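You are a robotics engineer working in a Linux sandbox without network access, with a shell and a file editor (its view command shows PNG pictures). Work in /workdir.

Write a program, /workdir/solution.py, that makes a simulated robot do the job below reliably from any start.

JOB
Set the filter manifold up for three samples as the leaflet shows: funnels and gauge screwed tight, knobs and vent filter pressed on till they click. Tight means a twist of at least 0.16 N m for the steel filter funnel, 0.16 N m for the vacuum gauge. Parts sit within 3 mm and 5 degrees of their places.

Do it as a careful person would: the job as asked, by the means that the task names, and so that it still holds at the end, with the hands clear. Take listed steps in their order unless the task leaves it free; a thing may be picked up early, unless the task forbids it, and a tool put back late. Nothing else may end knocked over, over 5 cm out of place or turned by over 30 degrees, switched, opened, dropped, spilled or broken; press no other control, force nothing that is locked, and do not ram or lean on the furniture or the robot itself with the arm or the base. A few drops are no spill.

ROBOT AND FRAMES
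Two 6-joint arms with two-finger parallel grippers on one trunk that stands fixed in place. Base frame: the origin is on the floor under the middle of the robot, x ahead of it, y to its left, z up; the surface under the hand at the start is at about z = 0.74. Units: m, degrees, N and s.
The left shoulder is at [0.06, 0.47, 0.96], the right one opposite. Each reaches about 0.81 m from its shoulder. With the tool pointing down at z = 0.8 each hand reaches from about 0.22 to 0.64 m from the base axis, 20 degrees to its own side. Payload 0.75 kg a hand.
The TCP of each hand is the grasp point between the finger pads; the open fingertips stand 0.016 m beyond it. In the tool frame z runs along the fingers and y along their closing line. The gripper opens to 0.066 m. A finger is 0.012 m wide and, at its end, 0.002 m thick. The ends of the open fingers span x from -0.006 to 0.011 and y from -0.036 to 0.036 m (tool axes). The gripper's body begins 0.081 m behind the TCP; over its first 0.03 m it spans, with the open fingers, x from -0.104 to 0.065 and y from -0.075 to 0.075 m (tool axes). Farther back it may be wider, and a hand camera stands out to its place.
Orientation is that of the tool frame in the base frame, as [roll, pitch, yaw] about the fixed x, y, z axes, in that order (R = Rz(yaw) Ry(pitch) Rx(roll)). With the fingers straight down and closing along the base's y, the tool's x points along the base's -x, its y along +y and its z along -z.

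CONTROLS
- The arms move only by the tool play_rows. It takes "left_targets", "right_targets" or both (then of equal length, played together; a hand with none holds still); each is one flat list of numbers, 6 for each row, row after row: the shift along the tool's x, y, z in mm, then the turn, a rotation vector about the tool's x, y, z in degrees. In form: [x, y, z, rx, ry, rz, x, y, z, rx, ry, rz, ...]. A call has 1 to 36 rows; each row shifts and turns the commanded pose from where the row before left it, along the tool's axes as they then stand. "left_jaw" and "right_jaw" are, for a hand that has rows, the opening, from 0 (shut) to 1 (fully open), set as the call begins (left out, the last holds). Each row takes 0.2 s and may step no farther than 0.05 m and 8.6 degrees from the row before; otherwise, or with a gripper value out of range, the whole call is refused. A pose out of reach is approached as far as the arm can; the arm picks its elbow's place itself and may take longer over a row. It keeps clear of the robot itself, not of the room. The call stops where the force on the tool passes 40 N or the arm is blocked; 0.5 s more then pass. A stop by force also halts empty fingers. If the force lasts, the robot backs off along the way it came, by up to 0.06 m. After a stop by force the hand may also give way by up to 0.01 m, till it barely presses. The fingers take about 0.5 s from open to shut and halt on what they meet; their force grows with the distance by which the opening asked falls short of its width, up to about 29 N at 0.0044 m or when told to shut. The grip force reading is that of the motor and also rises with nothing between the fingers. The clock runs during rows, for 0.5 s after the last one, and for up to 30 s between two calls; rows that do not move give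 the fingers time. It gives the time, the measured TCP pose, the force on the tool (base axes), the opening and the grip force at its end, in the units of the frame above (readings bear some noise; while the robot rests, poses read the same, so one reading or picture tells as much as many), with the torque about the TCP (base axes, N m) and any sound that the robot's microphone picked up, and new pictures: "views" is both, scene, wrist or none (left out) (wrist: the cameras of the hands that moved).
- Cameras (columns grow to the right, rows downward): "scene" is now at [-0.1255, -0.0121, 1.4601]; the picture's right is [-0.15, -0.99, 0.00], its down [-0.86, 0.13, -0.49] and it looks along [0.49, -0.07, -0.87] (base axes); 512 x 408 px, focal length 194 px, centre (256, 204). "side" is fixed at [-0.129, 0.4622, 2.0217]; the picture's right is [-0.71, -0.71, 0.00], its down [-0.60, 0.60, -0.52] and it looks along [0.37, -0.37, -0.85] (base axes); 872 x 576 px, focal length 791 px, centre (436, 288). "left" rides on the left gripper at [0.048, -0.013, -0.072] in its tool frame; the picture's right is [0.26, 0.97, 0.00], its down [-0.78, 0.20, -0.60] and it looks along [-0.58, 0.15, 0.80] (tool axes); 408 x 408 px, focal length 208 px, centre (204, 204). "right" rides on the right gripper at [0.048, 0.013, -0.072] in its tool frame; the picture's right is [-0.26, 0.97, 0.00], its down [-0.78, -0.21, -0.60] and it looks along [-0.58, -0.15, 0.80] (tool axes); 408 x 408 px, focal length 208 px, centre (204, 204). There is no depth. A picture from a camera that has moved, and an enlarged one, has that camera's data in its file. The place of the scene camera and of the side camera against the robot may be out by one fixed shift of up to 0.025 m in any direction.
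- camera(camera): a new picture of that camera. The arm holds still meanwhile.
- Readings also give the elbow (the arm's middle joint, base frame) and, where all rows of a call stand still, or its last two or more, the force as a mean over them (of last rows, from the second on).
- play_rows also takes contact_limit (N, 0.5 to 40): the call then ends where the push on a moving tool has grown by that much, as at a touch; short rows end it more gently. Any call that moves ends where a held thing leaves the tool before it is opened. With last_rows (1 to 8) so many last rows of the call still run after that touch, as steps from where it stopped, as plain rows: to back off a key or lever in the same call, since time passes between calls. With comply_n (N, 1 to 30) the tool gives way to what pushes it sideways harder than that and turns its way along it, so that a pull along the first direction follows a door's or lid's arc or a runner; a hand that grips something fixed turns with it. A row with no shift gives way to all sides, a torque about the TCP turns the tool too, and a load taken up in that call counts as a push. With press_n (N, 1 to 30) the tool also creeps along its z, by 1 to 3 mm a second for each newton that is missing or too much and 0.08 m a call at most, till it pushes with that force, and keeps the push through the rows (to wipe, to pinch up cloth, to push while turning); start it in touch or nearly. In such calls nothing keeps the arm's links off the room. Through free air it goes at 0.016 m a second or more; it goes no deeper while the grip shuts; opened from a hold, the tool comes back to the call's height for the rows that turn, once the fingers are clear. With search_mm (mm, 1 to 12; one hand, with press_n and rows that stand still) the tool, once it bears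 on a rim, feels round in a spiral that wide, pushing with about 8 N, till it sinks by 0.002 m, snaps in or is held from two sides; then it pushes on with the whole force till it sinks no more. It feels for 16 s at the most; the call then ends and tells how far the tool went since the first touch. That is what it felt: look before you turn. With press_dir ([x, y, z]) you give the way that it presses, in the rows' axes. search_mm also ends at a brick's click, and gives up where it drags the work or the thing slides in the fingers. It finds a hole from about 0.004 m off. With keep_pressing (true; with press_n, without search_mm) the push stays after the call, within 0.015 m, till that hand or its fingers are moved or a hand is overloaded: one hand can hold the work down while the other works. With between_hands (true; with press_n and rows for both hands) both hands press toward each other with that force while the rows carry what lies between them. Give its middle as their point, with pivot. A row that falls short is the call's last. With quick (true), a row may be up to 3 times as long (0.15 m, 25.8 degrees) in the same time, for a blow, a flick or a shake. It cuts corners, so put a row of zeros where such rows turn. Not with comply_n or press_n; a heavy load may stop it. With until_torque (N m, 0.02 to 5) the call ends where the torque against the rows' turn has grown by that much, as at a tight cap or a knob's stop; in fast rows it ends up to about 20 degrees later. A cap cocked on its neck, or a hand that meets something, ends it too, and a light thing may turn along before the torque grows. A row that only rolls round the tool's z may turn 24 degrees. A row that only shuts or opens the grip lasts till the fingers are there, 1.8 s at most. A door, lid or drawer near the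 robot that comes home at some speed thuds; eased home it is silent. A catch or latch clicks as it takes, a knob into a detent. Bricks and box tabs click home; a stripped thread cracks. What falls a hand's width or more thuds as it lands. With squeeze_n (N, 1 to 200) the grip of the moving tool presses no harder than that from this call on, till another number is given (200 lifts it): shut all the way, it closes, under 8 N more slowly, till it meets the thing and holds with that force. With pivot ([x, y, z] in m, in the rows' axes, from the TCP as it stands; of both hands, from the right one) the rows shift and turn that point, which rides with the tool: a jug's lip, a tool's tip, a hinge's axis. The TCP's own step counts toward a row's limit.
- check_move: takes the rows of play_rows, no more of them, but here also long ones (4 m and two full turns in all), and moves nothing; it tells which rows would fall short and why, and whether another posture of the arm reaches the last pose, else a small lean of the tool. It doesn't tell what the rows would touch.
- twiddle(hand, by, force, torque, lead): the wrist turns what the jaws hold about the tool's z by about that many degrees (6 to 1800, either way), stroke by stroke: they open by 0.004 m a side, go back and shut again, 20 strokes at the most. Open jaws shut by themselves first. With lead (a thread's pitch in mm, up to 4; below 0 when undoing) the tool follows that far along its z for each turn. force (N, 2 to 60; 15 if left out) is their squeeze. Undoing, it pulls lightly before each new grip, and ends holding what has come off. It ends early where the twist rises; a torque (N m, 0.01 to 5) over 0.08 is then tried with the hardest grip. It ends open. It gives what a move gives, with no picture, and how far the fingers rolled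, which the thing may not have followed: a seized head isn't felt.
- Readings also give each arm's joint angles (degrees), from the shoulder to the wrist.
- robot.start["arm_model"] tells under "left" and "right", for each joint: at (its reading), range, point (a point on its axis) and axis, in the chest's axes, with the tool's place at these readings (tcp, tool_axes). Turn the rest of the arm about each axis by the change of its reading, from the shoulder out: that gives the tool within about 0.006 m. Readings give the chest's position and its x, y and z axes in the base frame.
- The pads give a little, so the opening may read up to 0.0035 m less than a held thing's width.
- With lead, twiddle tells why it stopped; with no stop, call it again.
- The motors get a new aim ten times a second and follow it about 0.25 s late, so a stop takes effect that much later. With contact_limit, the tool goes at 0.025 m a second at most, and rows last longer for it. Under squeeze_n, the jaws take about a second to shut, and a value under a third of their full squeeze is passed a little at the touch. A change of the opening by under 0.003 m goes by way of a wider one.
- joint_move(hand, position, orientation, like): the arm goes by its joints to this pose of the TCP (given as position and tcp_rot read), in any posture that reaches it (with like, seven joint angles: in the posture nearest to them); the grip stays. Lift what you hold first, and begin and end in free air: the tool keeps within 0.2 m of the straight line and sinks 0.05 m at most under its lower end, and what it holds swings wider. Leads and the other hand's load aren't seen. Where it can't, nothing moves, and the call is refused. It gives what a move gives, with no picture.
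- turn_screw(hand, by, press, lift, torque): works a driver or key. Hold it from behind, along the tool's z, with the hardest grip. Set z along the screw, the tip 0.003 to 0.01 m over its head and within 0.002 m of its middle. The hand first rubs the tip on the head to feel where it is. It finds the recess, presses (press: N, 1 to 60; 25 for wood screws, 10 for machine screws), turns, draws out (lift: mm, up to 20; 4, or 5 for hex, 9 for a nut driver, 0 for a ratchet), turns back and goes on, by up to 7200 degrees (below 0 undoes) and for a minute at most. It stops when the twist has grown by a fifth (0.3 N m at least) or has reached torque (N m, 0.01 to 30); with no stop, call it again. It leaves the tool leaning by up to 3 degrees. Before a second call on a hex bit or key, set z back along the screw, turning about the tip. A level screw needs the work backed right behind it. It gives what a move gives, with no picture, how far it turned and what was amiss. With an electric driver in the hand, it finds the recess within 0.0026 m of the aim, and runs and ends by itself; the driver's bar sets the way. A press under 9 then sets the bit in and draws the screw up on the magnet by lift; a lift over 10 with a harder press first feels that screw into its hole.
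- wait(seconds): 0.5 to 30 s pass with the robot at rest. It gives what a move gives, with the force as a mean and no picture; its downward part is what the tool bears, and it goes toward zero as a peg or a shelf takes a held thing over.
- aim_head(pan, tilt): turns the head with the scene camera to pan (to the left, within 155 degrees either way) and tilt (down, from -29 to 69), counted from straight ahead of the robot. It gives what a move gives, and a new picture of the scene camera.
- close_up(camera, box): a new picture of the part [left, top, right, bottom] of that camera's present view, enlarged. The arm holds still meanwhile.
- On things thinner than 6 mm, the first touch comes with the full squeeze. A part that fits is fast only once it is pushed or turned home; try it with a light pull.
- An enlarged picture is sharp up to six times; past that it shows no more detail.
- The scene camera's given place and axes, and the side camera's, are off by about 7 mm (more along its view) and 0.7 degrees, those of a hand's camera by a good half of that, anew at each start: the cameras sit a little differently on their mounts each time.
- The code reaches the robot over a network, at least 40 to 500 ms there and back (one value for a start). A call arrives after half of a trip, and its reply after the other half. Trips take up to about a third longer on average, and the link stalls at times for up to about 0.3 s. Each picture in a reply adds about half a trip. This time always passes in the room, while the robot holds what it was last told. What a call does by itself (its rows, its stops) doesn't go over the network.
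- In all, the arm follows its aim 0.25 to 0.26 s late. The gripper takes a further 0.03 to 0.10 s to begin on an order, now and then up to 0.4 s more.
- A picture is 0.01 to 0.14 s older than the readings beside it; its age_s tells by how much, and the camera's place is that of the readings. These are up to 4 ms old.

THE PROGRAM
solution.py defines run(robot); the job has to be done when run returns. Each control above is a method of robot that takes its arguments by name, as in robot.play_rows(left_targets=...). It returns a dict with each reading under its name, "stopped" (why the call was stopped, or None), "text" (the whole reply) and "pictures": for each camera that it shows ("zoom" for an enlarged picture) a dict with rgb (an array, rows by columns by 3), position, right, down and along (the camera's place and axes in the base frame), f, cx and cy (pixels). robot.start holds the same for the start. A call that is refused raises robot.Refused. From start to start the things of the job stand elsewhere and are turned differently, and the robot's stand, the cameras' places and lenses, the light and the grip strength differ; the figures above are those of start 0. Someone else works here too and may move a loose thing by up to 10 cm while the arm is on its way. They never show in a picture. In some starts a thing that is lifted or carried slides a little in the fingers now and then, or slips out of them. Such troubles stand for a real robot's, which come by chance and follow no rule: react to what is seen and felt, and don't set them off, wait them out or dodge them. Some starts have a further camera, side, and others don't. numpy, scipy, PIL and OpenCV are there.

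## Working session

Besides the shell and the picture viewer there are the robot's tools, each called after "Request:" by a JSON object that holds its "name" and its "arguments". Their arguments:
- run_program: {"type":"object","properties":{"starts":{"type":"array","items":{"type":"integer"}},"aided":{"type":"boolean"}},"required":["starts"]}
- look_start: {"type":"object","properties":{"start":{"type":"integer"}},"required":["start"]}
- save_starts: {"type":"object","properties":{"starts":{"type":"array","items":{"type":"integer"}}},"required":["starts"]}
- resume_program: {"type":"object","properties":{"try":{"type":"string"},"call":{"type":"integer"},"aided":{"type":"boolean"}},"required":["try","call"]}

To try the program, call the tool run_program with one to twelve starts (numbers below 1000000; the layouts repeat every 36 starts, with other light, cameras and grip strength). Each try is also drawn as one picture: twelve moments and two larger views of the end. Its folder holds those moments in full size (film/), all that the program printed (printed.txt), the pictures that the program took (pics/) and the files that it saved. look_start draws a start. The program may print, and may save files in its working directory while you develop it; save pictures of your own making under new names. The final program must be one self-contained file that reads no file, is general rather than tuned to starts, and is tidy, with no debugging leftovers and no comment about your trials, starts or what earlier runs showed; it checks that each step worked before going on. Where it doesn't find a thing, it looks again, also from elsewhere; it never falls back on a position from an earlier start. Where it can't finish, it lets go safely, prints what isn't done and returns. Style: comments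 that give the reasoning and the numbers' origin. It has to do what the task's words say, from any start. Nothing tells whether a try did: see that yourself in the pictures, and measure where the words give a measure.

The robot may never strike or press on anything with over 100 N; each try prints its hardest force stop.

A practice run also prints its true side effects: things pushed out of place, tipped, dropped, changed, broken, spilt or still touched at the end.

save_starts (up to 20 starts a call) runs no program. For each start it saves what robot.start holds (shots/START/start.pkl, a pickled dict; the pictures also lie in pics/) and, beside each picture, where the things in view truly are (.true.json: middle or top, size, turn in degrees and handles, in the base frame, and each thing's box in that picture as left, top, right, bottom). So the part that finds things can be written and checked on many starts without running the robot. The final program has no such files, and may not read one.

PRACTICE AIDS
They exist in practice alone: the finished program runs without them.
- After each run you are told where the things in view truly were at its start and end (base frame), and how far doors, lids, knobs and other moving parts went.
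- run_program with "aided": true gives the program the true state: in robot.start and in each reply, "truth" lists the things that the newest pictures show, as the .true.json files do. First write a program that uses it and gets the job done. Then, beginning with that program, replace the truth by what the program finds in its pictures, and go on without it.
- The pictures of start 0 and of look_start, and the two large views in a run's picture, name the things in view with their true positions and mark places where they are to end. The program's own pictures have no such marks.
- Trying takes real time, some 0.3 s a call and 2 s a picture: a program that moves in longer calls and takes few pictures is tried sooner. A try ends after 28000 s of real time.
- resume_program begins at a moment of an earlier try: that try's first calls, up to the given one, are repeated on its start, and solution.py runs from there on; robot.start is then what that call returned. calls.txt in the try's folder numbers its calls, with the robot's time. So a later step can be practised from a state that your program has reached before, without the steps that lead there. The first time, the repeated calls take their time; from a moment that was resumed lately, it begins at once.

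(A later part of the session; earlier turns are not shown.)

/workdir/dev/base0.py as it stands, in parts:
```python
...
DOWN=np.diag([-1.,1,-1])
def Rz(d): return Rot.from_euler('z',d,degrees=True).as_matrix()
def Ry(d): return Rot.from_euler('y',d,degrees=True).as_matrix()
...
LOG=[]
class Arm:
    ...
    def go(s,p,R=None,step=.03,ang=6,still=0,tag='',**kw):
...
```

```bash
cd /workdir; d=$(ls -d runs/* | tail -1); ls $d $d/pics; cat $d/printed.txt
```

```text
runs/003_start0:
calls.txt
film
film.png
log.pkl
pics
printed.txt
solution.py

runs/003_start0/pics:
000_left.json
000_left.png
000_right.json
000_right.png
000_scene.json
000_scene.png
000_side.json
000_side.png
064_right.json
064_right.png
065_right.json
065_right.png
066_right.json
066_right.png
068_right.json
068_right.png
069_right.json
069_right.png
070_right.json
070_right.png
072_right.json
072_right.png
074_zoom.json
074_zoom.png
075_zoom.json
075_zoom.png
076_scene.json
076_scene.png
078_scene.json
078_scene.png
080_right.json
080_right.png
081_right.json
081_right.png
082_right.json
082_right.png
/workdir/runs/003_start0 ['.link', 'solution.py', 'printed.txt', 'pics']
zero t 0.8 cmd [ 0.3739 -0.649   0.9674] err mm [-0.1 -0.2  0. ] deg [0. 0. 0.] F [0.7, -0.1, 1.0] [0.01, 0.02, -0.01] g 0.066 0.0 None
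zero t 1.6 cmd [ 0.3739 -0.649   0.9674] err mm [-0.1 -0.1  0. ] deg [0. 0. 0.] F [0.2, 0.5, 0.5] [0.02, -0.04, -0.01] g 0.066 0.1 None
zero t 2.4 cmd [ 0.3739 -0.649   0.9674] err mm [-0.1 -0.1  0. ] deg [0. 0. 0.] F [-0.1, 0.6, 0.1] [-0.01, -0.06, 0.01] g 0.066 0.0 None
t: 2.4
left_position: [0.3612, 0.3014, 1.0447]
left_tcp_rot: [179.5, -0.8, 179.9]
left_wrist_force: [0.2, -0.9, -0.4]
left_mean force: [0.04, -0.04, 0.27]
left_ft_torque: [0.01, -0.01, -0.01]
left_grip_width: 0.066
left_grasp_force: 0.1
left_joint angles: [29.2, -2.0, 0.0, 95.3, 0.0, 87.7, 29.1]
left_elbow: [0.1031, 0.446, 1.2619]
right_position: [0.3738, -0.6491, 0.9674]
right_tcp_rot: [179.3, -1.3, 179.8]
right_wrist_force: [-0.1, 0.6, 0.1]
right_mean force: [0.36, 0.15, -0.18]
right_ft_torque: [-0.01, -0.06, 0.01]
right_grip_width: 0.066
right_grasp_force: 0.0
right_joint angles: [-29.7, 3.9, 0.0, 103.2, -0.1, 74.5, -29.5]
right_elbow: [0.1292, -0.509, 1.2551]
right joints allow a turn about the tool's z of: [200.0, -140.0]
chest position: [-0.0002, 0.0, 0.9601]
chest axes: [[1.0, 0.0, 0.0], [0.0, 1.0, 0.0], [0.0, 0.0, 1.0]]
head pan, tilt: [-8.5, 60.5]
 t 5.4 cmd [ 0.4  -0.3   0.92] err mm [-0.5 -4.5 -7.3] deg [-1.   0.4  0.4] F [-3.0, -0.9, -1.1] [0.01, 0.0, 0.03] g 0.066 0.1 None
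zero t 6.2 cmd [ 0.4  -0.3   0.92] err mm [ 0.1 -4.1 -7.2] deg [-1.   0.4  0.3] F [-2.7, -2.0, -0.3] [0.04, -0.05, 0.02] g 0.066 0.1 None
zero t 6.9 cmd [ 0.4  -0.3   0.92] err mm [ 0.2 -4.  -7.1] deg [-1.   0.3  0.3] F [-2.0, -0.5, 0.2] [0.02, -0.01, 0.03] g 0.066 0.1 None
zero t 7.7 cmd [ 0.4  -0.3   0.92] err mm [ 0.3 -4.  -7. ] deg [-1.   0.3  0.3] F [-2.4, -1.7, -0.1] [0.04, -0.02, -0.03] g 0.066 0.1 None
small0 1 t 8.5 cmd [ 0.402 -0.3    0.92 ] err mm [-1.  -3.5 -5.9] deg [-1.   0.3  0.3] F [-2.7, -1.6, 0.0] [0.04, -0.01, 0.01] g 0.066 0.1 None
small0 1 t 9.3 cmd [ 0.404 -0.3    0.92 ] err mm [-1.5 -3.  -4.5] deg [-1.   0.3  0.3] F [-2.6, -1.4, -0.4] [-0.02, -0.01, -0.03] g 0.066 0.0 None
small0 1 t 10.1 cmd [ 0.406 -0.3    0.92 ] err mm [-1.7 -2.2 -3.7] deg [-1.   0.3  0.3] F [-4.0, -1.5, -0.6] [0.05, -0.01, 0.01] g 0.066 0.1 None
small0 1 t 10.8 cmd [ 0.408 -0.3    0.92 ] err mm [-2.9 -1.8 -3.9] deg [-1.   0.3  0.3] F [-2.6, -0.8, -1.5] [0.01, -0.03, -0.02] g 0.066 0.1 None
small0 1 t 11.6 cmd [ 0.41 -0.3   0.92] err mm [-2.6 -2.  -3.4] deg [-1.   0.3  0.2] F [-3.4, -1.1, 0.0] [0.06, -0.01, -0.02] g 0.066 0.3 None
small0 1 t 12.4 cmd [ 0.412 -0.3    0.92 ] err mm [-3.2 -2.  -3.3] deg [-1.   0.3  0.2] F [-2.6, -1.0, -0.5] [0.05, -0.03, -0.03] g 0.066 0.1 None
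small0 1 t 13.2 cmd [ 0.414 -0.3    0.92 ] err mm [-3.1 -2.1 -2.3] deg [-1.   0.3  0.2] F [-3.4, -1.1, -0.7] [0.02, -0.05, -0.04] g 0.066 0.0 None
small0 1 t 14.0 cmd [ 0.416 -0.3    0.92 ] err mm [-2.8 -1.5 -2.6] deg [-1.   0.3  0.3] F [-3.1, -0.6, -0.9] [0.02, 0.0, -0.04] g 0.066 0.1 None
small0 -1 t 14.8 cmd [ 0.414 -0.3    0.92 ] err mm [-0.5 -1.4 -2.5] deg [-1.   0.3  0.3] F [0.9, 0.8, 0.5] [0.01, 0.02, -0.06] g 0.066 0.0 None
small0 -1 t 15.6 cmd [ 0.412 -0.3    0.92 ] err mm [ 1.6 -1.3 -2.5] deg [-1.   0.3  0.2] F [1.2, 1.0, 0.0] [0.0, 0.03, 0.0] g 0.066 0.0 None
small0 -1 t 16.3 cmd [ 0.41 -0.3   0.92] err mm [ 3.3 -1.4 -3.1] deg [-1.   0.3  0.3] F [2.1, 0.9, -0.1] [-0.01, 0.05, 0.03] g 0.066 0.2 None
small0 -1 t 17.1 cmd [ 0.408 -0.3    0.92 ] err mm [ 3.1 -2.1 -5.8] deg [-1.1  0.5  0.3] F [2.2, 1.5, -0.5] [-0.02, 0.04, 0.03] g 0.066 0.0 None
small0 -1 t 17.9 cmd [ 0.406 -0.3    0.92 ] err mm [ 3.3 -3.  -6.9] deg [-1.2  0.6  0.3] F [3.7, 1.0, -0.2] [-0.02, 0.02, 0.01] g 0.066 0.0 None
small0 -1 t 18.7 cmd [ 0.404 -0.3    0.92 ] err mm [ 3.5 -3.1 -7.4] deg [-1.2  0.6  0.3] F [3.4, 2.2, -0.8] [0.0, 0.01, 0.03] g 0.066 0.1 None
small0 -1 t 19.5 cmd [ 0.402 -0.3    0.92 ] err mm [ 3.1 -3.  -6.4] deg [-1.2  0.5  0.2] F [3.2, 0.8, -0.1] [-0.01, 0.05, 0.06] g 0.066 0.1 None
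small0 -1 t 20.2 cmd [ 0.4  -0.3   0.92] err mm [ 2.8 -2.3 -6.1] deg [-1.1  0.4  0.2] F [3.4, 1.8, -0.4] [0.0, 0.04, 0.04] g 0.066 0.1 None
small1 1 t 21.0 cmd [ 0.4   -0.298  0.92 ] err mm [ 1.6 -3.2 -6.2] deg [-1.1  0.4  0.2] F [2.3, 0.5, -0.2] [0.03, 0.03, 0.02] g 0.066 0.0 None
small1 1 t 21.8 cmd [ 0.4   -0.296  0.92 ] err mm [ 1.1 -4.  -6.1] deg [-1.1  0.4  0.2] F [0.1, -0.2, -0.1] [0.06, -0.03, 0.02] g 0.066 0.0 None
small1 1 t 22.6 cmd [ 0.4   -0.294  0.92 ] err mm [ 0.4 -4.6 -6.4] deg [-1.1  0.4  0.2] F [-0.7, -0.7, -0.9] [0.04, -0.02, 0.01] g 0.066 0.2 None
small1 1 t 23.4 cmd [ 0.4   -0.292  0.92 ] err mm [-0.5 -4.4 -6.1] deg [-1.1  0.4  0.2] F [-0.8, -1.4, -0.9] [0.08, -0.07, 0.02] g 0.066 0.1 None
small1 1 t 24.2 cmd [ 0.4  -0.29  0.92] err mm [-1.7 -5.1 -5.9] deg [-1.2  0.5  0.2] F [-1.7, -1.3, -1.8] [0.04, -0.05, 0.03] g 0.066 0.0 None
small1 1 t 24.9 cmd [ 0.4   -0.288  0.92 ] err mm [-1.4 -5.8 -5.3] deg [-1.1  0.4  0.2] F [-2.5, -1.8, -0.3] [0.01, -0.04, 0.02] g 0.066 0.1 None
small1 1 t 25.7 cmd [ 0.4   -0.286  0.92 ] err mm [-2.  -5.7 -4.4] deg [-1.1  0.4  0.2] F [-1.9, -0.6, -0.9] [0.04, -0.01, 0.02] g 0.066 0.1 None
small1 1 t 26.5 cmd [ 0.4   -0.284  0.92 ] err mm [-0.7 -5.6 -2.7] deg [-1.   0.1  0.2] F [-2.2, -1.4, -0.2] [0.04, -0.04, 0.02] g 0.066 0.0 None
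small1 -1 t 27.3 cmd [ 0.4   -0.286  0.92 ] err mm [-0.6 -3.6 -2.6] deg [-1.   0.1  0.2] F [-2.1, -0.5, 0.1] [0.03, 0.03, -0.01] g 0.066 0.1 None
small1 -1 t 28.1 cmd [ 0.4   -0.288  0.92 ] err mm [-0.5 -1.6 -2.5] deg [-1.   0.1  0.2] F [-0.6, 0.1, -0.1] [0.0, 0.03, -0.03] g 0.066 0.0 None
small1 -1 t 28.9 cmd [ 0.4  -0.29  0.92] err mm [ 0.2 -0.5 -3.4] deg [-0.9 -0.1  0.1] F [1.7, 0.6, 1.1] [-0.02, 0.02, -0.03] g 0.066 0.2 None
small1 -1 t 29.6 cmd [ 0.4   -0.292  0.92 ] err mm [ 0.9 -0.2 -3.3] deg [-0.9 -0.   0.1] F [1.5, 1.3, -0.1] [0.0, -0.01, -0.01] g 0.066 0.1 None
small1 -1 t 30.4 cmd [ 0.4   -0.294  0.92 ] err mm [ 1.2 -0.8 -4.1] deg [-1.   0.1  0.2] F [2.4, 1.1, 0.4] [0.04, 0.05, -0.03] g 0.066 0.1 None
small1 -1 t 31.2 cmd [ 0.4   -0.296  0.92 ] err mm [ 1.6 -0.3 -4.9] deg [-1.   0.1  0.2] F [2.1, 2.0, 0.6] [0.02, 0.02, -0.06] g 0.066 0.0 None
small1 -1 t 32.0 cmd [ 0.4   -0.298  0.92 ] err mm [ 0.7  0.2 -5.7] deg [-1.1  0.3  0.2] F [3.7, 1.7, 0.3] [-0.05, 0.04, -0.02] g 0.066 0.0 None
small1 -1 t 32.8 cmd [ 0.4  -0.3   0.92] err mm [ 0.7 -0.5 -6.9] deg [-1.1  0.4  0.2] F [3.8, 1.6, 0.1] [-0.03, 0.02, -0.03] g 0.066 0.0 None
small2 1 t 33.5 cmd [ 0.4   -0.3    0.922] err mm [ 0.2 -1.  -7.4] deg [-1.1  0.4  0.2] F [1.7, 1.7, 0.0] [0.01, -0.04, -0.04] g 0.066 0.1 None
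small2 1 t 34.4 cmd [ 0.4   -0.3    0.924] err mm [-1.2 -1.8 -9. ] deg [-1.3  0.7  0.2] F [1.0, 0.4, -1.3] [-0.01, -0.01, -0.02] g 0.066 0.0 None
small2 1 t 35.1 cmd [ 0.4   -0.3    0.926] err mm [-2.2 -2.2 -9.7] deg [-1.4  0.9  0.2] F [-0.5, 0.4, -1.9] [0.05, 0.0, -0.06] g 0.066 0.1 None
small2 1 t 35.9 cmd [ 0.4   -0.3    0.928] err mm [ -2.7  -2.5 -10.3] deg [-1.4  1.   0.2] F [0.4, 1.2, -1.5] [-0.01, -0.05, -0.05] g 0.066 0.1 None
small2 1 t 36.7 cmd [ 0.4  -0.3   0.93] err mm [ -3.   -2.6 -10.8] deg [-1.5  1.1  0.2] F [0.3, 1.2, -2.5] [0.02, -0.06, -0.02] g 0.066 0.0 None
small2 1 t 37.5 cmd [ 0.4   -0.3    0.932] err mm [ -3.   -2.7 -11. ] deg [-1.5  1.1  0.2] F [-0.3, -1.0, -1.9] [0.01, 0.0, -0.06] g 0.066 0.0 None
small2 1 t 38.3 cmd [ 0.4   -0.3    0.934] err mm [ -2.8  -2.7 -11.3] deg [-1.5  1.1  0.2] F [-0.3, 0.5, -1.5] [0.03, -0.06, -0.01] g 0.066 0.0 None
small2 1 t 39.1 cmd [ 0.4   -0.3    0.936] err mm [ -2.8  -2.6 -11.3] deg [-1.5  1.   0.2] F [-0.5, 0.5, -1.8] [0.03, -0.05, -0.01] g 0.066 0.1 None
small2 -1 t 39.9 cmd [ 0.4   -0.3    0.934] err mm [-2.5 -2.5 -9.1] deg [-1.4  1.   0.2] F [0.1, -0.4, -1.5] [-0.01, 0.03, -0.03] g 0.066 0.0 None
small2 -1 t 40.6 cmd [ 0.4   -0.3    0.932] err mm [-0.6 -1.8 -7. ] deg [-1.2  0.5  0.2] F [1.5, 1.0, -0.6] [-0.01, 0.06, -0.04] g 0.066 0.1 None
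small2 -1 t 41.4 cmd [ 0.4  -0.3   0.93] err mm [ 0.5 -1.7 -5. ] deg [-1.1  0.2  0.2] F [1.8, 0.7, 0.1] [-0.01, 0.02, -0.05] g 0.066 0.0 None
small2 -1 t 42.2 cmd [ 0.4   -0.3    0.928] err mm [ 1.4 -1.2 -3.1] deg [-0.9 -0.1  0.2] F [0.8, 0.4, 1.3] [0.0, 0.04, 0.0] g 0.066 0.1 None
small2 -1 t 43.0 cmd [ 0.4   -0.3    0.926] err mm [ 2.6 -0.7 -1.1] deg [-0.8 -0.4  0.2] F [1.4, -0.1, 0.6] [-0.05, 0.04, 0.02] g 0.066 0.1 None
small2 -1 t 43.8 cmd [ 0.4   -0.3    0.924] err mm [ 2.7 -0.6  0. ] deg [-0.7 -0.5  0.2] F [1.1, 0.0, 1.8] [-0.01, 0.02, -0.03] g 0.066 0.1 None
small2 -1 t 44.5 cmd [ 0.4   -0.3    0.922] err mm [ 2.8 -0.5  1.1] deg [-0.6 -0.6  0.2] F [-0.2, -0.3, 0.7] [-0.04, 0.02, 0.03] g 0.066 0.0 None
small2 -1 t 45.3 cmd [ 0.4  -0.3   0.92] err mm [ 2.3 -0.7  1. ] deg [-0.7 -0.6  0.2] F [0.8, -0.6, 1.8] [0.02, 0.04, -0.06] g 0.066 0.1 None
view t 46.1 cmd [ 0.4 -0.3  0.9] err mm [ 2.7 -0.7  1.6] deg [-0.6 -0.6  0.2] F [0.1, -0.4, 1.8] [-0.01, 0.02, -0.03] g 0.066 0.1 None
view t 47.5 cmd [ 0.4  -0.2   0.88] err mm [-2.2 -6.8 -3.9] deg [-1.2  0.1  0.5] F [-1.6, -2.4, 0.0] [0.02, 0.01, 0.0] g 0.066 0.2 None
view t 49.0 cmd [ 0.4  -0.1   0.88] err mm [-0.8 -6.  -7.5] deg [-1.4 -0.   0.4] F [-2.2, -2.6, -0.5] [0.02, -0.01, 0.01] g 0.066 0.0 None
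view t 50.4 cmd [ 0.44 -0.2   0.86] err mm [ -0.2  -4.7 -10.9] deg [-1.6  0.6 -0.1] F [3.2, 3.5, -0.7] [0.02, 0.01, -0.01] g 0.066 0.0 None
view t 52.5 cmd [ 0.44 -0.2   0.86] err mm [ -1.3  -6.1 -10.2] deg [-1.8  0.7 -0.4] F [-0.9, 1.4, -1.0] [-0.02, 0.01, -0.04] g 0.066 0.1 None
view t 54.9 cmd [ 0.44 -0.2   0.86] err mm [-1.1 -6.1 -9.8] deg [-1.8  0.7 -0.5] F [-0.8, 0.5, -0.7] [0.04, -0.04, -0.04] g 0.066 0.0 None
view t 60.0 cmd [ 0.44 -0.2   0.86] err mm [ 0.4 -4.5 -9.4] deg [-1.4  0.3  0.6] F [1.8, -0.8, -1.1] [-0.04, 0.03, 0.05] g 0.066 0.1 None
7.291299104690552
t: 60.0
left_position: [0.361, 0.3012, 1.0445]
left_tcp_rot: [179.5, -0.9, 179.9]
left_wrist_force: [0.5, -0.3, -0.5]
left_ft_torque: [-0.02, -0.02, 0.01]
left_grip_width: 0.066
left_grasp_force: 0.1
left_joint angles: [29.3, -2.0, 0.0, 95.3, 0.0, 87.7, 29.1]
left_elbow: [0.1031, 0.446, 1.2619]
right_position: [0.4404, -0.2045, 0.8506]
right_tcp_rot: [-178.7, 0.7, 140.6]
right_wrist_force: [1.8, -0.8, -1.1]
right_ft_torque: [-0.04, 0.03, 0.05]
right_grip_width: 0.066
right_grasp_force: 0.1
right_joint angles: [35.3, 30.1, 0.0, 87.6, -1.1, 63.4, 75.2]
right_elbow: [0.2248, -0.353, 1.1902]
right joints allow a turn about the tool's z of: [100.0, -250.0]
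chest position: [-0.0002, 0.0, 0.9601]
chest axes: [[1.0, 0.0, 0.0], [0.0, 1.0, 0.0], [0.0, 0.0, 1.0]]
head pan, tilt: [-8.5, 60.5]
2.04 times; it has an f, cx and cy of its own
1.00 times; it has an f, cx and cy of its own
taken
t: 61.5
left_position: [0.361, 0.3012, 1.0445]
left_tcp_rot: [179.5, -0.9, 179.9]
left_wrist_force: [-0.6, -0.8, 0.3]
left_mean force: [0.1, -0.12, -0.12]
left_ft_torque: [-0.02, 0.01, -0.01]
left_grip_width: 0.066
left_grasp_force: 0.0
left_joint angles: [29.3, -2.0, 0.0, 95.3, 0.0, 87.7, 29.1]
left_elbow: [0.1031, 0.446, 1.2619]
right_position: [0.4403, -0.2044, 0.8507]
right_tcp_rot: [-178.7, 0.7, 140.5]
right_wrist_force: [0.7, 0.0, -0.3]
right_mean force: [0.72, 0.7, -0.49]
right_ft_torque: [0.02, -0.01, 0.0]
right_grip_width: 0.066
right_grasp_force: 0.1
right_joint angles: [35.3, 30.1, 0.0, 87.6, -1.1, 63.4, 75.3]
right_elbow: [0.2248, -0.353, 1.1902]
chest position: [-0.0002, 0.0, 0.9601]
chest axes: [[1.0, 0.0, 0.0], [0.0, 1.0, 0.0], [0.0, 0.0, 1.0]]
head pan, tilt: [-8.5, 60.5]
t: 62.6
left_position: [0.361, 0.3012, 1.0445]
left_tcp_rot: [179.5, -0.9, 179.9]
left_wrist_force: [-0.5, -0.3, -0.1]
left_ft_torque: [-0.01, 0.0, -0.02]
left_grip_width: 0.066
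left_grasp_force: 0.0
left_joint angles: [29.3, -2.0, 0.0, 95.3, 0.0, 87.7, 29.1]
left_elbow: [0.1031, 0.446, 1.2619]
right_position: [0.4404, -0.2044, 0.8508]
right_tcp_rot: [-178.7, 0.7, 140.5]
right_wrist_force: [1.4, 0.7, 0.1]
right_ft_torque: [-0.01, 0.01, 0.03]
right_grip_width: 0.066
right_grasp_force: 0.1
right_joint angles: [35.3, 30.1, 0.0, 87.6, -1.1, 63.4, 75.3]
right_elbow: [0.2248, -0.353, 1.1902]
chest position: [-0.0002, 0.0, 0.9601]
chest axes: [[1.0, 0.0, 0.0], [0.0, 1.0, 0.0], [0.0, 0.0, 1.0]]
head pan, tilt: [-18.0, 49.9]
right hand would fall short: row 1 (row 1: joint 2 at its end (1 is at the shoulder); short by 0.027 m and 0.0 degrees; no clear posture reaches the last pose from here; it does with the tool turned by [23.0, -19.0, 1.0] degrees about the base axes) dict_keys(['stopped', 'text', 'right hand would fall short', 'truth', 'pictures'])
 t 64.3 cmd [ 0.44 -0.2   0.86] err mm [ 0.4 -4.4 -9.1] deg [-1.4  0.2  0.4] F [1.9, 0.7, 0.0] [-0.07, 0.02, 0.05] g 0.04 0.0 None
 t 66.0 cmd [ 0.44 -0.2   0.86] err mm [-0.2 -5.2 -8.7] deg [-1.6  0.4 -0. ] F [0.3, 0.3, -0.9] [-0.04, 0.05, -0.03] g 0.02 0.2 None
 t 67.6 cmd [ 0.44 -0.2   0.86] err mm [-0.1 -5.1 -8.6] deg [-1.6  0.4 -0. ] F [0.8, 0.7, -0.2] [0.0, -0.02, 0.0] g 0.0 22.6 None
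```

```bash
cd /workdir; cat > dev/mont.py <<'E'
import sys,cv2,numpy as np,os
def mont(ims,cols,out,w=None,names=None):
    ims=[cv2.imread(i) if isinstance(i,str) else i.copy() for i in ims]
    w=w or ims[0].shape[1]
    ims=[cv2.resize(i,(w,int(round(i.shape[0]*w/i.shape[1]))),interpolation=cv2.INTER_AREA if w<i.shape[1] else cv2.INTER_CUBIC) for i in ims]
    h=max(i.shape[0] for i in ims);rows=-(-len(ims)//cols)
    M=np.zeros((rows*h,cols*w,3),np.uint8)
    for k,i in enumerate(ims):
        if names: cv2.putText(i,str(names[k]),(3,14),0,.45,(0,255,255),1)
        M[k//cols*h:k//cols*h+i.shape[0],k%cols*w:k%cols*w+w]=i
    cv2.imwrite(out,M)
if __name__=='__main__':
    fs=sys.argv[4:]
    mont(fs,int(sys.argv[2]),sys.argv[1],int(sys.argv[3]),[os.path.basename(f)[:-4] for f in fs])
E
d=runs/003_start0/pics; python3 dev/mont.py v/a.png 4 408 $d/0[678]*right.png $d/07*zoom.png
```

```text
(no output)
```

View /workdir/v/a.png

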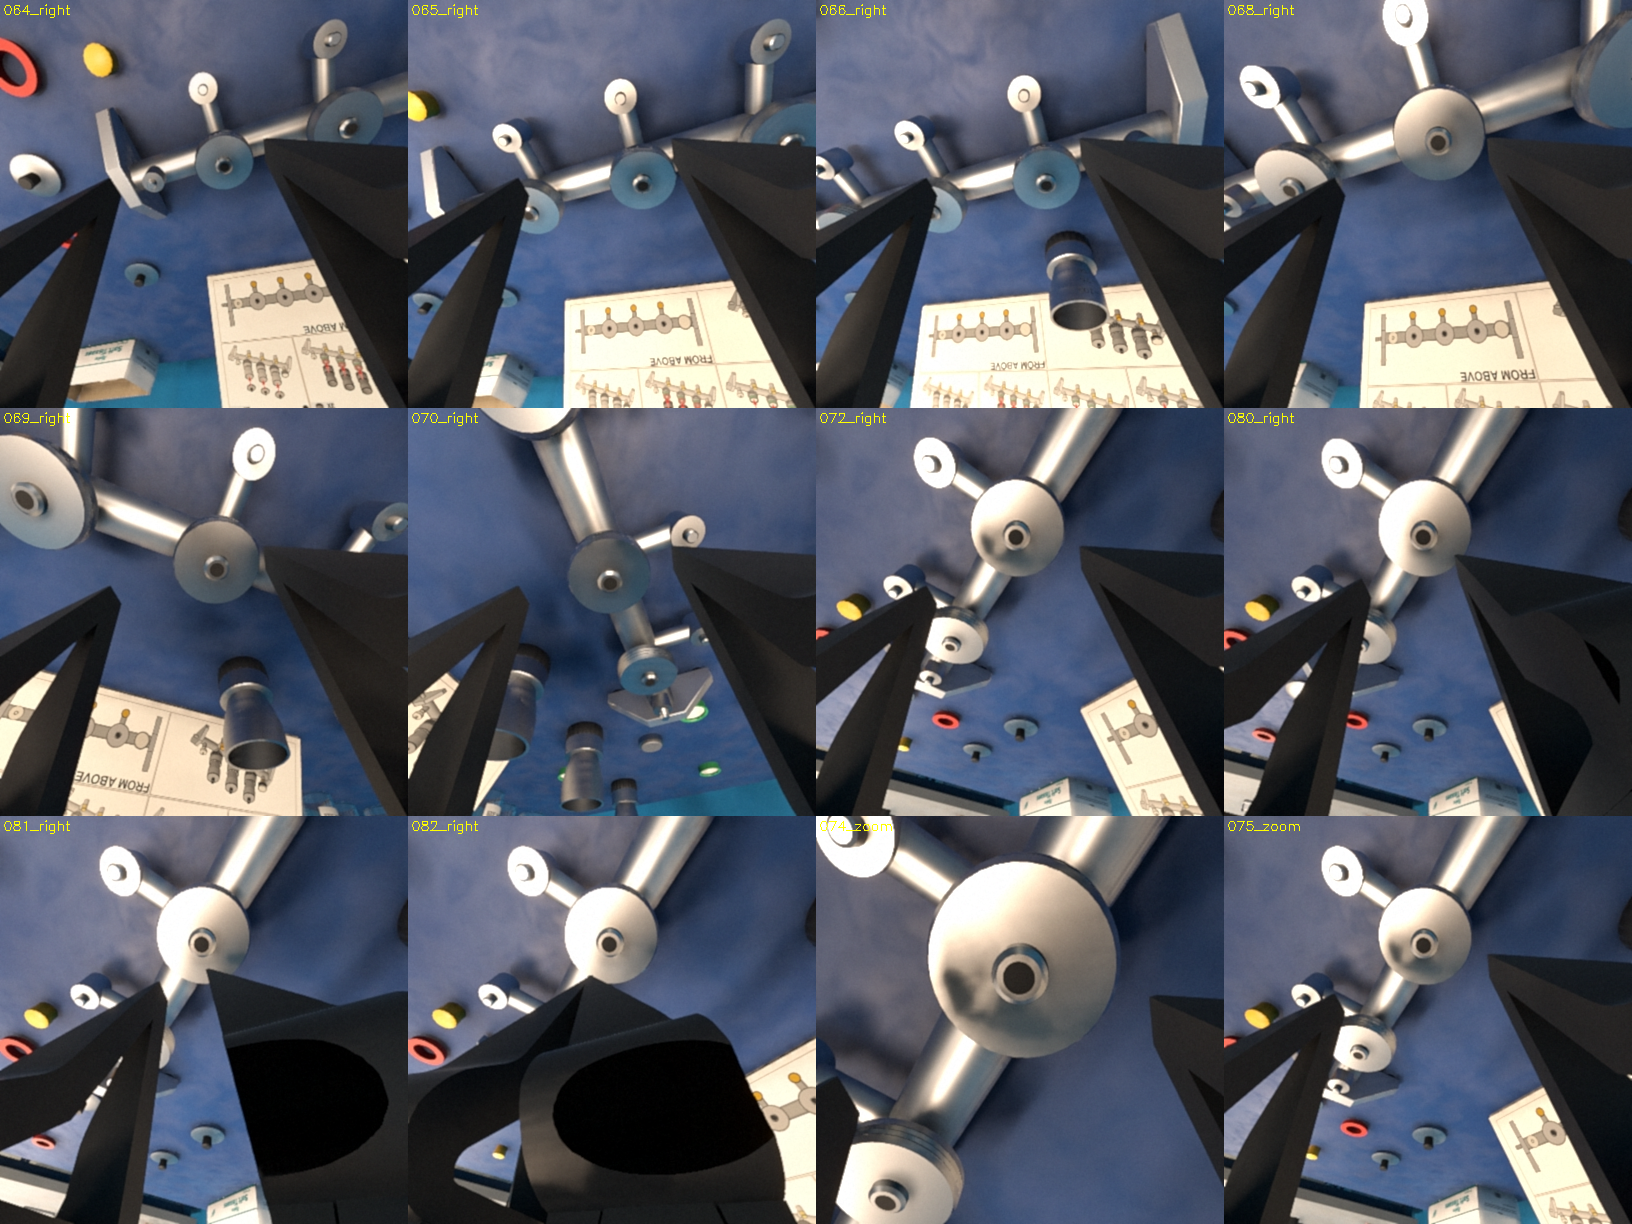

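```bash
cd /workdir; cat >> dev/base0.py <<'E'
def proj(c,P):
    d=np.asarray(P)-c['position'];z=d@c['along']
    return np.stack([c['cx']+c['f']*(d@c['right'])/z,c['cy']+c['f']*(d@c['down'])/z],-1)
def zoom(robot,cam,uv,half,tag=''):
    W,H=(512,408) if cam=='scene' else (408,408) if cam!='side' else (872,576)
    hx,hy=half*W/H,half
    u=np.clip(uv[0],hx,W-hx);v=np.clip(uv[1],hy,H-hy)
    r=robot.close_up(camera=cam,box=[int(u-hx),int(v-hy),int(u+hx),int(v+hy)]);LOG.append((tag or 'zoom',cam,None,None,r));return r
E
cat dev/base0.py > solution.py; cat >> solution.py <<'E'
def run(robot):
    a=Arm(robot,'right');l=Arm(robot,'left')
    l.go([.3,.45,1.0],DOWN)
    a.go([.25,-.72,1.05],DOWN)
    r=robot.aim_head(pan=-15,tilt=55);LOG.append(('scene','scene',None,None,r));S=r['pictures']['scene']
    for y in (.22,-.2,-.62):
        for x in (.32,.56): zoom(robot,'scene',proj(S,[x,y,.76]),50*S['f']/200,'tile')
    zoom(robot,'scene',proj(S,[.43,-.2,.78]),45*S['f']/200,'man')
    a.go([.35,-.5,.95],DOWN)
    for j in (1,.66,.36,0.1):
        a.go(a.cp,right_jaw=j,still=3,views='wrist',tag='jaw');l.go(l.cp,left_jaw=j,still=3,views='wrist',tag='jaw')
    a.go(a.cp,right_jaw=1)
    for y in (-.35,-.2,-.06):
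        for yaw in (-60,0,60,130):
            a.go([.42,y,.90],Rz(yaw)@DOWN,views='wrist',tag='view',ang=8)
    a.go([.40,-.2,.90],DOWN,views='wrist',tag='view',ang=8)
    for d in ([.02,0,0],[-.02,0,0],[0,.02,0],[0,-.02,0],[0,0,.02],[0,0,-.02]):
        a.go(np.array([.40,-.2,.90])+d);a.go([.40,-.2,.90],views='wrist',tag='back')
    for yaw in (10,-10):
        a.go(a.cp,Rz(yaw)@DOWN);a.go(a.cp,DOWN,views='wrist',tag='back')
    for y,yaw in ((-.38,0),(-.25,20),(-.15,50)):
        a.go([.40,y,.875],Rz(yaw)@Ry(-30)@DOWN,views='wrist',tag='tilt')
    pickle.dump(LOG,open('log.pkl','wb'))
E
```

```text
(no output)
```

Request:
{"name": "run_program", "arguments": {"starts": [0,2,3], "aided": true}}

```text
start 0: the program ran to its end; ended at 63 s after 52 calls; force stops 0; side effects: none; picture: runs/004_start0/film.png
truly, at the start (base frame, m): steel filter support middle [0.275, 0.211, 0.746], turned -34.0 degrees; green membrane holder middle [0.662, 0.197, 0.745], turned -72.0 degrees; red seal ring middle [0.367, -0.732, 0.745], turned 32.0 degrees; funnel lid middle [0.607, -0.482, 0.753], turned 47.0 degrees; steel filter support middle [0.481, 0.147, 0.746], turned 177.0 degrees; green membrane holder middle [0.4, 0.077, 0.745], turned 55.0 degrees; red seal ring middle [0.495, -0.544, 0.745], turned -91.0 degrees; funnel lid middle [0.405, -0.517, 0.753], turned -106.0 degrees; steel filter support middle [0.307, 0.084, 0.746], turned 161.0 degrees; green membrane holder middle [0.394, 0.323, 0.745], turned -69.0 degrees; red seal ring middle [0.311, -0.456, 0.745], turned -10.0 degrees; funnel lid middle [0.59, -0.621, 0.753], turned 6.0 degrees; steel filter funnel middle [0.572, 0.067, 0.786], turned -180.0 degrees; yellow valve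 knob middle [0.461, -0.697, 0.749], turned 86.0 degrees; steel filter funnel middle [0.57, -0.108, 0.786], turned -124.0 degrees; yellow valve knob middle [0.332, -0.374, 0.749], turned -93.0 degrees
truly, at the end (base frame, m): steel filter support middle [0.275, 0.211, 0.746], turned -34.0 degrees; green membrane holder middle [0.662, 0.197, 0.745], turned -72.0 degrees; red seal ring middle [0.367, -0.732, 0.745], turned 32.0 degrees; funnel lid middle [0.607, -0.482, 0.753], turned 47.0 degrees; steel filter support middle [0.481, 0.147, 0.746], turned 177.0 degrees; green membrane holder middle [0.4, 0.077, 0.745], turned 55.0 degrees; red seal ring middle [0.495, -0.544, 0.745], turned -91.0 degrees; funnel lid middle [0.405, -0.517, 0.753], turned -106.0 degrees; steel filter support middle [0.307, 0.084, 0.746], turned 161.0 degrees; green membrane holder middle [0.394, 0.323, 0.745], turned -69.0 degrees; red seal ring middle [0.311, -0.456, 0.745], turned -10.0 degrees; funnel lid middle [0.59, -0.621, 0.753], turned 6.0 degrees; steel filter funnel middle [0.572, 0.067, 0.786], turned -180.0 degrees; yellow valve knob middle [0.461, -0.697, 0.749], turned 86.0 degrees; steel filter funnel middle [0.57, -0.108, 0.786], turned -124.0 degrees; yellow valve knob middle [0.332, -0.374, 0.749], turned -93.0 degrees
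r mm [ 145.9 -125.    -5.5] deg [-3.3  1.9 77.2] F [5.1, 1.7, -0.5] [0.04, 0.05, -0.06] g 0.066 0.0 None
 t 45.9 cmd [ 0.38 -0.2   0.9 ] err mm [ 161.4 -145.3   -3. ] deg [-3.3  1.8 77.2] F [4.7, 1.4, -0.6] [0.03, 0.03, -0.03] g 0.066 0.0 None
back t 46.7 cmd [ 0.4 -0.2  0.9] err mm [ 143.5 -130.6    3.8] deg [-3.6  1.2 77.6] F [-4.1, -1.1, -0.6] [0.01, -0.04, 0.01] g 0.066 0.1 None
 t 47.5 cmd [ 0.4  -0.18  0.9 ] err mm [ 127.  -144.9   -3.8] deg [-3.3  1.8 77.6] F [3.9, 2.1, 0.3] [-0.05, 0.02, 0.05] g 0.066 0.0 None
back t 48.3 cmd [ 0.4 -0.2  0.9] err mm [ 143.3 -126.9    4.9] deg [-3.6  1.2 77.3] F [-4.5, -1.0, -0.5] [0.0, 0.01, -0.04] g 0.066 0.1 None
 t 49.2 cmd [ 0.4  -0.22  0.9 ] err mm [ 163.7 -112.2    4.4] deg [-3.6  1.2 77.3] F [-4.3, -1.7, -0.2] [0.0, -0.02, -0.03] g 0.066 0.0 None
back t 49.9 cmd [ 0.4 -0.2  0.9] err mm [ 148.1 -129.3   -4.9] deg [-3.3  1.9 77.5] F [4.6, 1.3, -0.9] [-0.02, 0.02, 0.05] g 0.066 0.0 None
 t 50.8 cmd [ 0.4  -0.2   0.92] err mm [ 141.6 -130.2  -10.9] deg [-3.1  2.6 77.5] F [0.2, -0.8, -1.4] [-0.03, 0.01, 0.02] g 0.066 0.1 None
back t 51.5 cmd [ 0.4 -0.2  0.9] err mm [ 146.8 -128.6    4.8] deg [-3.7  0.9 77.4] F [1.9, 0.9, -0.3] [0.0, 0.02, 0.03] g 0.066 0.1 None
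 t 52.4 cmd [ 0.4  -0.2   0.88] err mm [ 147.8 -128.3    6.7] deg [-3.8  0.4 77.6] F [1.3, 0.5, 1.4] [-0.01, 0.03, 0.05] g 0.066 0.1 None
back t 53.1 cmd [ 0.4 -0.2  0.9] err mm [ 143.7 -129.7   -7.4] deg [-3.1  2.2 77.5] F [-1.6, -0.3, -1.1] [-0.01, 0.02, 0.0] g 0.066 0.1 None
 t 54.2 cmd [ 0.4 -0.2  0.9] err mm [ 144.2 -129.1   -4.9] deg [-3.2  2.1 76.8] F [-2.9, -1.0, -1.9] [0.01, 0.0, -0.02] g 0.066 0.0 None
back t 55.2 cmd [ 0.4 -0.2  0.9] err mm [ 144.5 -128.7   -4.7] deg [-3.2  2.  77.5] F [-0.3, 0.2, 0.0] [-0.04, 0.06, 0.03] g 0.066 0.1 None
 t 56.2 cmd [ 0.4 -0.2  0.9] err mm [ 144.1 -128.9   -4.5] deg [-3.1  2.1 77.6] F [-1.0, 0.7, -1.1] [-0.01, -0.06, 0.04] g 0.066 0.0 None
back t 57.2 cmd [ 0.4 -0.2  0.9] err mm [ 144.1 -129.    -3.7] deg [-3.2  2.1 77. ] F [-2.4, -1.0, -1.2] [-0.01, -0.03, -0.02] g 0.066 0.1 None
tilt t 59.3 cmd [ 0.4   -0.38   0.875] err mm [273.5  24.8  40.7] deg [-10.9   6.1  77.1] F [-7.4, -0.5, 3.7] [-0.01, -0.06, 0.0] g 0.066 0.0 None
tilt t 61.0 cmd [ 0.4   -0.25   0.875] err mm [147.  -81.    1.3] deg [-8.9  9.6 76.7] F [3.8, -0.3, -1.2] [-0.03, -0.03, -0.05] g 0.066 0.1 None
tilt t 62.7 cmd [ 0.4   -0.15   0.875] err mm [  49.9 -156.3    0.3] deg [-9.1  8.8 76.5] F [3.7, 2.8, -1.1] [0.04, 0.0, -0.05] g 0.066 0.1 None

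start 2: the program ran to its end; ended at 66 s after 52 calls; force stops 0; side effects: none; picture: runs/004_start2/film.png
truly, at the start (base frame, m): steel filter support middle [0.274, 0.002, 0.746], turned -164.0 degrees; green membrane holder middle [0.562, -0.186, 0.745], turned 83.0 degrees; red seal ring middle [0.32, -0.532, 0.745], turned -37.0 degrees; funnel lid middle [0.59, -0.581, 0.753], turned 10.0 degrees; steel filter support middle [0.325, -0.125, 0.746], turned 97.0 degrees; green membrane holder middle [0.599, 0.049, 0.745], turned -32.0 degrees; red seal ring middle [0.416, -0.543, 0.745], turned -146.0 degrees; funnel lid middle [0.564, -0.366, 0.753], turned 157.0 degrees; steel filter support middle [0.323, 0.105, 0.746], turned -59.0 degrees; green membrane holder middle [0.378, 0.233, 0.745], turned 52.0 degrees; red seal ring middle [0.338, -0.742, 0.745], turned -161.0 degrees; funnel lid middle [0.34, -0.628, 0.753], turned -164.0 degrees; steel filter funnel middle [0.447, 0.054, 0.786], turned 81.0 degrees; yellow valve knob middle [0.508, -0.779, 0.749], turned 85.0 degrees; steel filter funnel middle [0.593, -0.064, 0.786], turned 141.0 degrees; yellow valve knob middle [0.318, -0.309, 0.749], turned 132.0 degrees
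truly, at the end (base frame, m): steel filter support middle [0.274, 0.002, 0.746], turned -164.0 degrees; green membrane holder middle [0.562, -0.186, 0.745], turned 83.0 degrees; red seal ring middle [0.32, -0.532, 0.745], turned -37.0 degrees; funnel lid middle [0.59, -0.581, 0.753], turned 10.0 degrees; steel filter support middle [0.325, -0.125, 0.746], turned 97.0 degrees; green membrane holder middle [0.599, 0.049, 0.745], turned -32.0 degrees; red seal ring middle [0.416, -0.543, 0.745], turned -146.0 degrees; funnel lid middle [0.564, -0.366, 0.753], turned 157.0 degrees; steel filter support middle [0.323, 0.105, 0.746], turned -59.0 degrees; green membrane holder middle [0.378, 0.233, 0.745], turned 52.0 degrees; red seal ring middle [0.338, -0.742, 0.745], turned -161.0 degrees; funnel lid middle [0.34, -0.628, 0.753], turned -164.0 degrees; steel filter funnel middle [0.447, 0.054, 0.786], turned 81.0 degrees; yellow valve knob middle [0.508, -0.779, 0.749], turned 85.0 degrees; steel filter funnel middle [0.593, -0.064, 0.786], turned 141.0 degrees; yellow valve knob middle [0.318, -0.309, 0.749], turned 132.0 degrees
0.9] err mm [ 143.  -122.7   -4.6] deg [-2.1  1.4 76.9] F [5.3, 1.5, -0.8] [0.01, 0.03, -0.08] g 0.066 0.0 None
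 t 49.5 cmd [ 0.38 -0.2   0.9 ] err mm [ 160.4 -142.1   -3.3] deg [-2.   1.3 76.8] F [4.4, 0.7, -0.2] [0.03, 0.03, -0.04] g 0.066 0.1 None
back t 50.3 cmd [ 0.4 -0.2  0.9] err mm [ 142.5 -124.1    4.3] deg [-2.4  0.4 77.3] F [-3.6, -1.3, -0.5] [-0.02, -0.03, 0.04] g 0.066 0.1 None
 t 51.1 cmd [ 0.4  -0.18  0.9 ] err mm [ 126.2 -139.    -4.2] deg [-2.1  1.2 77.1] F [5.0, 1.2, -1.0] [-0.01, 0.04, 0.01] g 0.066 0.1 None
back t 51.9 cmd [ 0.4 -0.2  0.9] err mm [ 141.4 -121.3    4.3] deg [-2.4  0.4 76.9] F [-4.8, -0.8, 0.0] [0.0, -0.03, -0.02] g 0.066 0.1 None
 t 52.7 cmd [ 0.4  -0.22  0.9 ] err mm [ 160.1 -105.5    4.4] deg [-2.3  0.5 76.9] F [-3.6, -1.0, -0.2] [-0.01, -0.04, -0.07] g 0.066 0.2 None
back t 53.5 cmd [ 0.4 -0.2  0.9] err mm [ 145.  -123.8   -4.4] deg [-2.   1.3 77.1] F [5.2, 1.8, -0.3] [-0.03, 0.04, 0.07] g 0.066 0.1 None
 t 54.3 cmd [ 0.4  -0.2   0.92] err mm [ 141.3 -125.2   -8.2] deg [-1.8  2.  77. ] F [0.5, 0.5, -1.2] [-0.02, 0.0, 0.04] g 0.066 0.1 None
back t 55.1 cmd [ 0.4 -0.2  0.9] err mm [ 144.1 -124.2    4.6] deg [-2.4  0.4 77.1] F [1.9, 1.0, 0.2] [0.0, 0.03, 0.02] g 0.066 0.0 None
 t 55.9 cmd [ 0.4  -0.2   0.88] err mm [ 145.  -123.7    9.5] deg [-2.5 -0.1 77.2] F [1.1, 0.5, 1.8] [-0.02, 0.03, 0.03] g 0.066 0.0 None
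back t 56.6 cmd [ 0.4 -0.2  0.9] err mm [ 140.6 -125.1   -6.3] deg [-1.9  1.7 77.2] F [-0.8, -0.7, -1.3] [0.02, -0.07, 0.0] g 0.066 0.0 None
 t 57.6 cmd [ 0.4 -0.2  0.9] err mm [ 140.5 -125.3   -5.5] deg [-1.9  1.8 76.2] F [0.4, -0.3, -2.1] [0.0, 0.0, -0.06] g 0.066 0.0 None
back t 58.6 cmd [ 0.4 -0.2  0.9] err mm [ 141.1 -125.    -5.5] deg [-2.   1.6 77.2] F [0.0, 0.2, -1.0] [0.04, -0.02, 0.03] g 0.066 0.1 None
 t 59.6 cmd [ 0.4 -0.2  0.9] err mm [ 142.9 -124.4   -3.7] deg [-2.1  1.2 77.5] F [2.7, 0.6, -0.7] [-0.02, 0.01, 0.04] g 0.066 0.1 None
back t 60.6 cmd [ 0.4 -0.2  0.9] err mm [ 142.3 -124.5   -3.6] deg [-2.   1.3 76.5] F [0.4, 0.7, -1.7] [-0.04, 0.04, -0.05] g 0.066 0.1 None
tilt t 62.5 cmd [ 0.4   -0.38   0.875] err mm [269.4  28.2  -1.1] deg [-6.8  8.8 76.8] F [2.9, -1.2, -1.3] [-0.02, 0.03, -0.04] g 0.066 0.0 None
tilt t 64.2 cmd [ 0.4   -0.25   0.875] err mm [145.9 -76.9   5.3] deg [-7.5  7.7 76.1] F [2.4, 0.8, -0.7] [-0.02, -0.04, -0.06] g 0.066 0.0 None
tilt t 65.8 cmd [ 0.4   -0.15   0.875] err mm [  49.9 -153.     1. ] deg [-7.6  7.5 76. ] F [3.3, 1.4, -1.5] [-0.01, 0.04, -0.06] g 0.066 0.1 None

start 3: the program ran to its end; ended at 72 s after 52 calls; force stops 0; side effects: none; picture: runs/004_start3/film.png
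truly, at the start (base frame, m): steel filter support middle [0.286, -0.119, 0.746], turned -68.0 degrees; green membrane holder middle [0.515, 0.178, 0.745], turned -1.0 degrees; red seal ring middle [0.291, -0.419, 0.745], turned 135.0 degrees; funnel lid middle [0.367, -0.594, 0.753], turned -17.0 degrees; steel filter support middle [0.35, 0.246, 0.746], turned 77.0 degrees; green membrane holder middle [0.312, 0.075, 0.745], turned -122.0 degrees; red seal ring middle [0.562, -0.593, 0.745], turned -139.0 degrees; funnel lid middle [0.562, -0.414, 0.753], turned 170.0 degrees; steel filter support middle [0.395, 0.056, 0.746], turned 20.0 degrees; green membrane holder middle [0.337, 0.333, 0.745], turned 71.0 degrees; red seal ring middle [0.281, -0.505, 0.745], turned 9.0 degrees; funnel lid middle [0.69, -0.496, 0.753], turned 65.0 degrees; steel filter funnel middle [0.567, -0.142, 0.786], turned -47.0 degrees; yellow valve knob middle [0.499, -0.499, 0.749], turned -128.0 degrees; steel filter funnel middle [0.567, 0.053, 0.786], turned -129.0 degrees; yellow valve knob middle [0.402, -0.758, 0.749], turned 103.0 degrees
truly, at the end (base frame, m): steel filter support middle [0.286, -0.119, 0.746], turned -68.0 degrees; green membrane holder middle [0.515, 0.178, 0.745], turned -1.0 degrees; red seal ring middle [0.291, -0.419, 0.745], turned 135.0 degrees; funnel lid middle [0.367, -0.594, 0.753], turned -17.0 degrees; steel filter support middle [0.35, 0.246, 0.746], turned 77.0 degrees; green membrane holder middle [0.312, 0.075, 0.745], turned -122.0 degrees; red seal ring middle [0.562, -0.593, 0.745], turned -139.0 degrees; funnel lid middle [0.562, -0.414, 0.753], turned 170.0 degrees; steel filter support middle [0.395, 0.056, 0.746], turned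 20.0 degrees; green membrane holder middle [0.337, 0.333, 0.745], turned 71.0 degrees; red seal ring middle [0.281, -0.505, 0.745], turned 9.0 degrees; funnel lid middle [0.69, -0.496, 0.753], turned 65.0 degrees; steel filter funnel middle [0.567, -0.142, 0.786], turned -47.0 degrees; yellow valve knob middle [0.499, -0.499, 0.749], turned -128.0 degrees; steel filter funnel middle [0.567, 0.053, 0.786], turned -129.0 degrees; yellow valve knob middle [0.402, -0.758, 0.749], turned 103.0 degrees
   -3.7] deg [-2.1  1.3 76.6] F [4.2, 1.9, -1.2] [-0.01, -0.01, -0.02] g 0.0658 0.1 None
 t 53.1 cmd [ 0.38 -0.2   0.9 ] err mm [ 160.2 -142.1   -2.1] deg [-2.1  1.1 76.5] F [3.5, 1.6, 0.0] [0.02, 0.02, -0.04] g 0.0658 0.2 None
back t 54.1 cmd [ 0.4 -0.2  0.9] err mm [ 143.2 -126.7    6.1] deg [-2.4  0.4 76.9] F [-4.1, -1.9, -0.7] [-0.02, 0.01, 0.03] g 0.0658 0.1 None
 t 55.0 cmd [ 0.4  -0.18  0.9 ] err mm [ 127.5 -142.2   -4.4] deg [-2.1  1.2 76.9] F [4.7, 1.9, -0.3] [-0.03, 0.03, 0.04] g 0.0658 0.0 None
back t 55.9 cmd [ 0.4 -0.2  0.9] err mm [ 142.  -122.2    5.6] deg [-2.4  0.4 76.7] F [-4.1, -1.1, 0.1] [0.0, -0.02, -0.04] g 0.0658 0.1 None
 t 56.8 cmd [ 0.4  -0.22  0.9 ] err mm [ 160.2 -106.9    6.8] deg [-2.4  0.4 76.7] F [-4.5, -1.0, 0.2] [-0.01, -0.02, -0.03] g 0.0658 0.0 None
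back t 57.7 cmd [ 0.4 -0.2  0.9] err mm [ 145.  -126.4   -2.5] deg [-2.1  1.2 76.8] F [4.3, 1.8, -1.0] [0.0, -0.03, 0.02] g 0.0658 0.1 None
 t 58.7 cmd [ 0.4  -0.2   0.92] err mm [ 142.  -125.8   -8.5] deg [-1.9  1.9 76.7] F [0.1, -1.0, -1.9] [-0.02, -0.02, 0.02] g 0.0658 0.0 None
back t 59.5 cmd [ 0.4 -0.2  0.9] err mm [ 146.1 -124.2    6.2] deg [-2.5  0.2 76.8] F [1.6, -0.5, -0.1] [0.0, 0.02, 0.03] g 0.0658 0.1 None
 t 60.5 cmd [ 0.4  -0.2   0.88] err mm [ 146.7 -123.8   10.2] deg [-2.6 -0.2 76.9] F [0.2, -1.2, 1.0] [0.01, 0.03, 0.03] g 0.0658 0.1 None
back t 61.3 cmd [ 0.4 -0.2  0.9] err mm [ 142.9 -125.1   -4.7] deg [-2.   1.5 76.8] F [-0.4, -0.3, -2.1] [-0.03, -0.05, 0.02] g 0.0658 0.0 None
 t 62.5 cmd [ 0.4 -0.2  0.9] err mm [ 143.1 -125.1   -4.3] deg [-2.   1.5 76. ] F [2.1, 0.1, -0.5] [0.01, 0.04, -0.06] g 0.0658 0.0 None
back t 63.5 cmd [ 0.4 -0.2  0.9] err mm [ 143.1 -124.9   -3.5] deg [-1.9  1.5 77.5] F [-0.6, 0.6, -1.3] [-0.01, -0.03, 0.03] g 0.0658 0.1 None
 t 64.6 cmd [ 0.4 -0.2  0.9] err mm [ 143.  -124.6   -3.3] deg [-1.8  1.5 77.5] F [-0.7, -0.5, -0.5] [-0.03, -0.07, 0.05] g 0.0658 0.0 None
back t 65.7 cmd [ 0.4 -0.2  0.9] err mm [ 144.  -125.    -3.1] deg [-2.1  1.3 76.2] F [3.6, 0.6, -0.4] [-0.03, 0.02, -0.08] g 0.0658 0.1 None
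tilt t 67.7 cmd [ 0.4   -0.38   0.875] err mm [270.8  28.7  13.4] deg [-8.3  7.8 76.7] F [-2.6, 0.3, 1.1] [-0.02, -0.07, 0.08] g 0.0658 0.0 None
tilt t 69.7 cmd [ 0.4   -0.25   0.875] err mm [144.8 -75.7   3.1] deg [-7.6  8.5 76. ] F [4.9, 1.0, -0.8] [-0.05, 0.01, -0.05] g 0.0658 0.1 None
tilt t 71.5 cmd [ 0.4   -0.15   0.875] err mm [  49.2 -152.7    1.8] deg [-7.9  8.4 75.9] F [4.2, 1.1, -0.8] [0.01, 0.01, -0.05] g 0.0658 0.1 None
```

```bash
cd /workdir; ls runs; ls -l --time-style=full-iso runs/00[456]*/log.pkl;  d=runs/004_start0/pics; ls $d/*.png | wc -l; python3 dev/mont.py v/a.png 3 512 $d/*zoom.png $d/0[0-9][1-9]_scene.png
```

```text
002_start0
003_start0
004_start0
004_start2
004_start3
-rw-r--r-- 1 agent agent 21228274 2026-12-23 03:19:21.299397522 +0000 runs/004_start0/log.pkl
-rw-r--r-- 1 agent agent 21228225 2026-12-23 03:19:21.923397494 +0000 runs/004_start2/log.pkl
-rw-r--r-- 1 agent agent 21228277 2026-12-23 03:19:23.855397407 +0000 runs/004_start3/log.pkl
44
```

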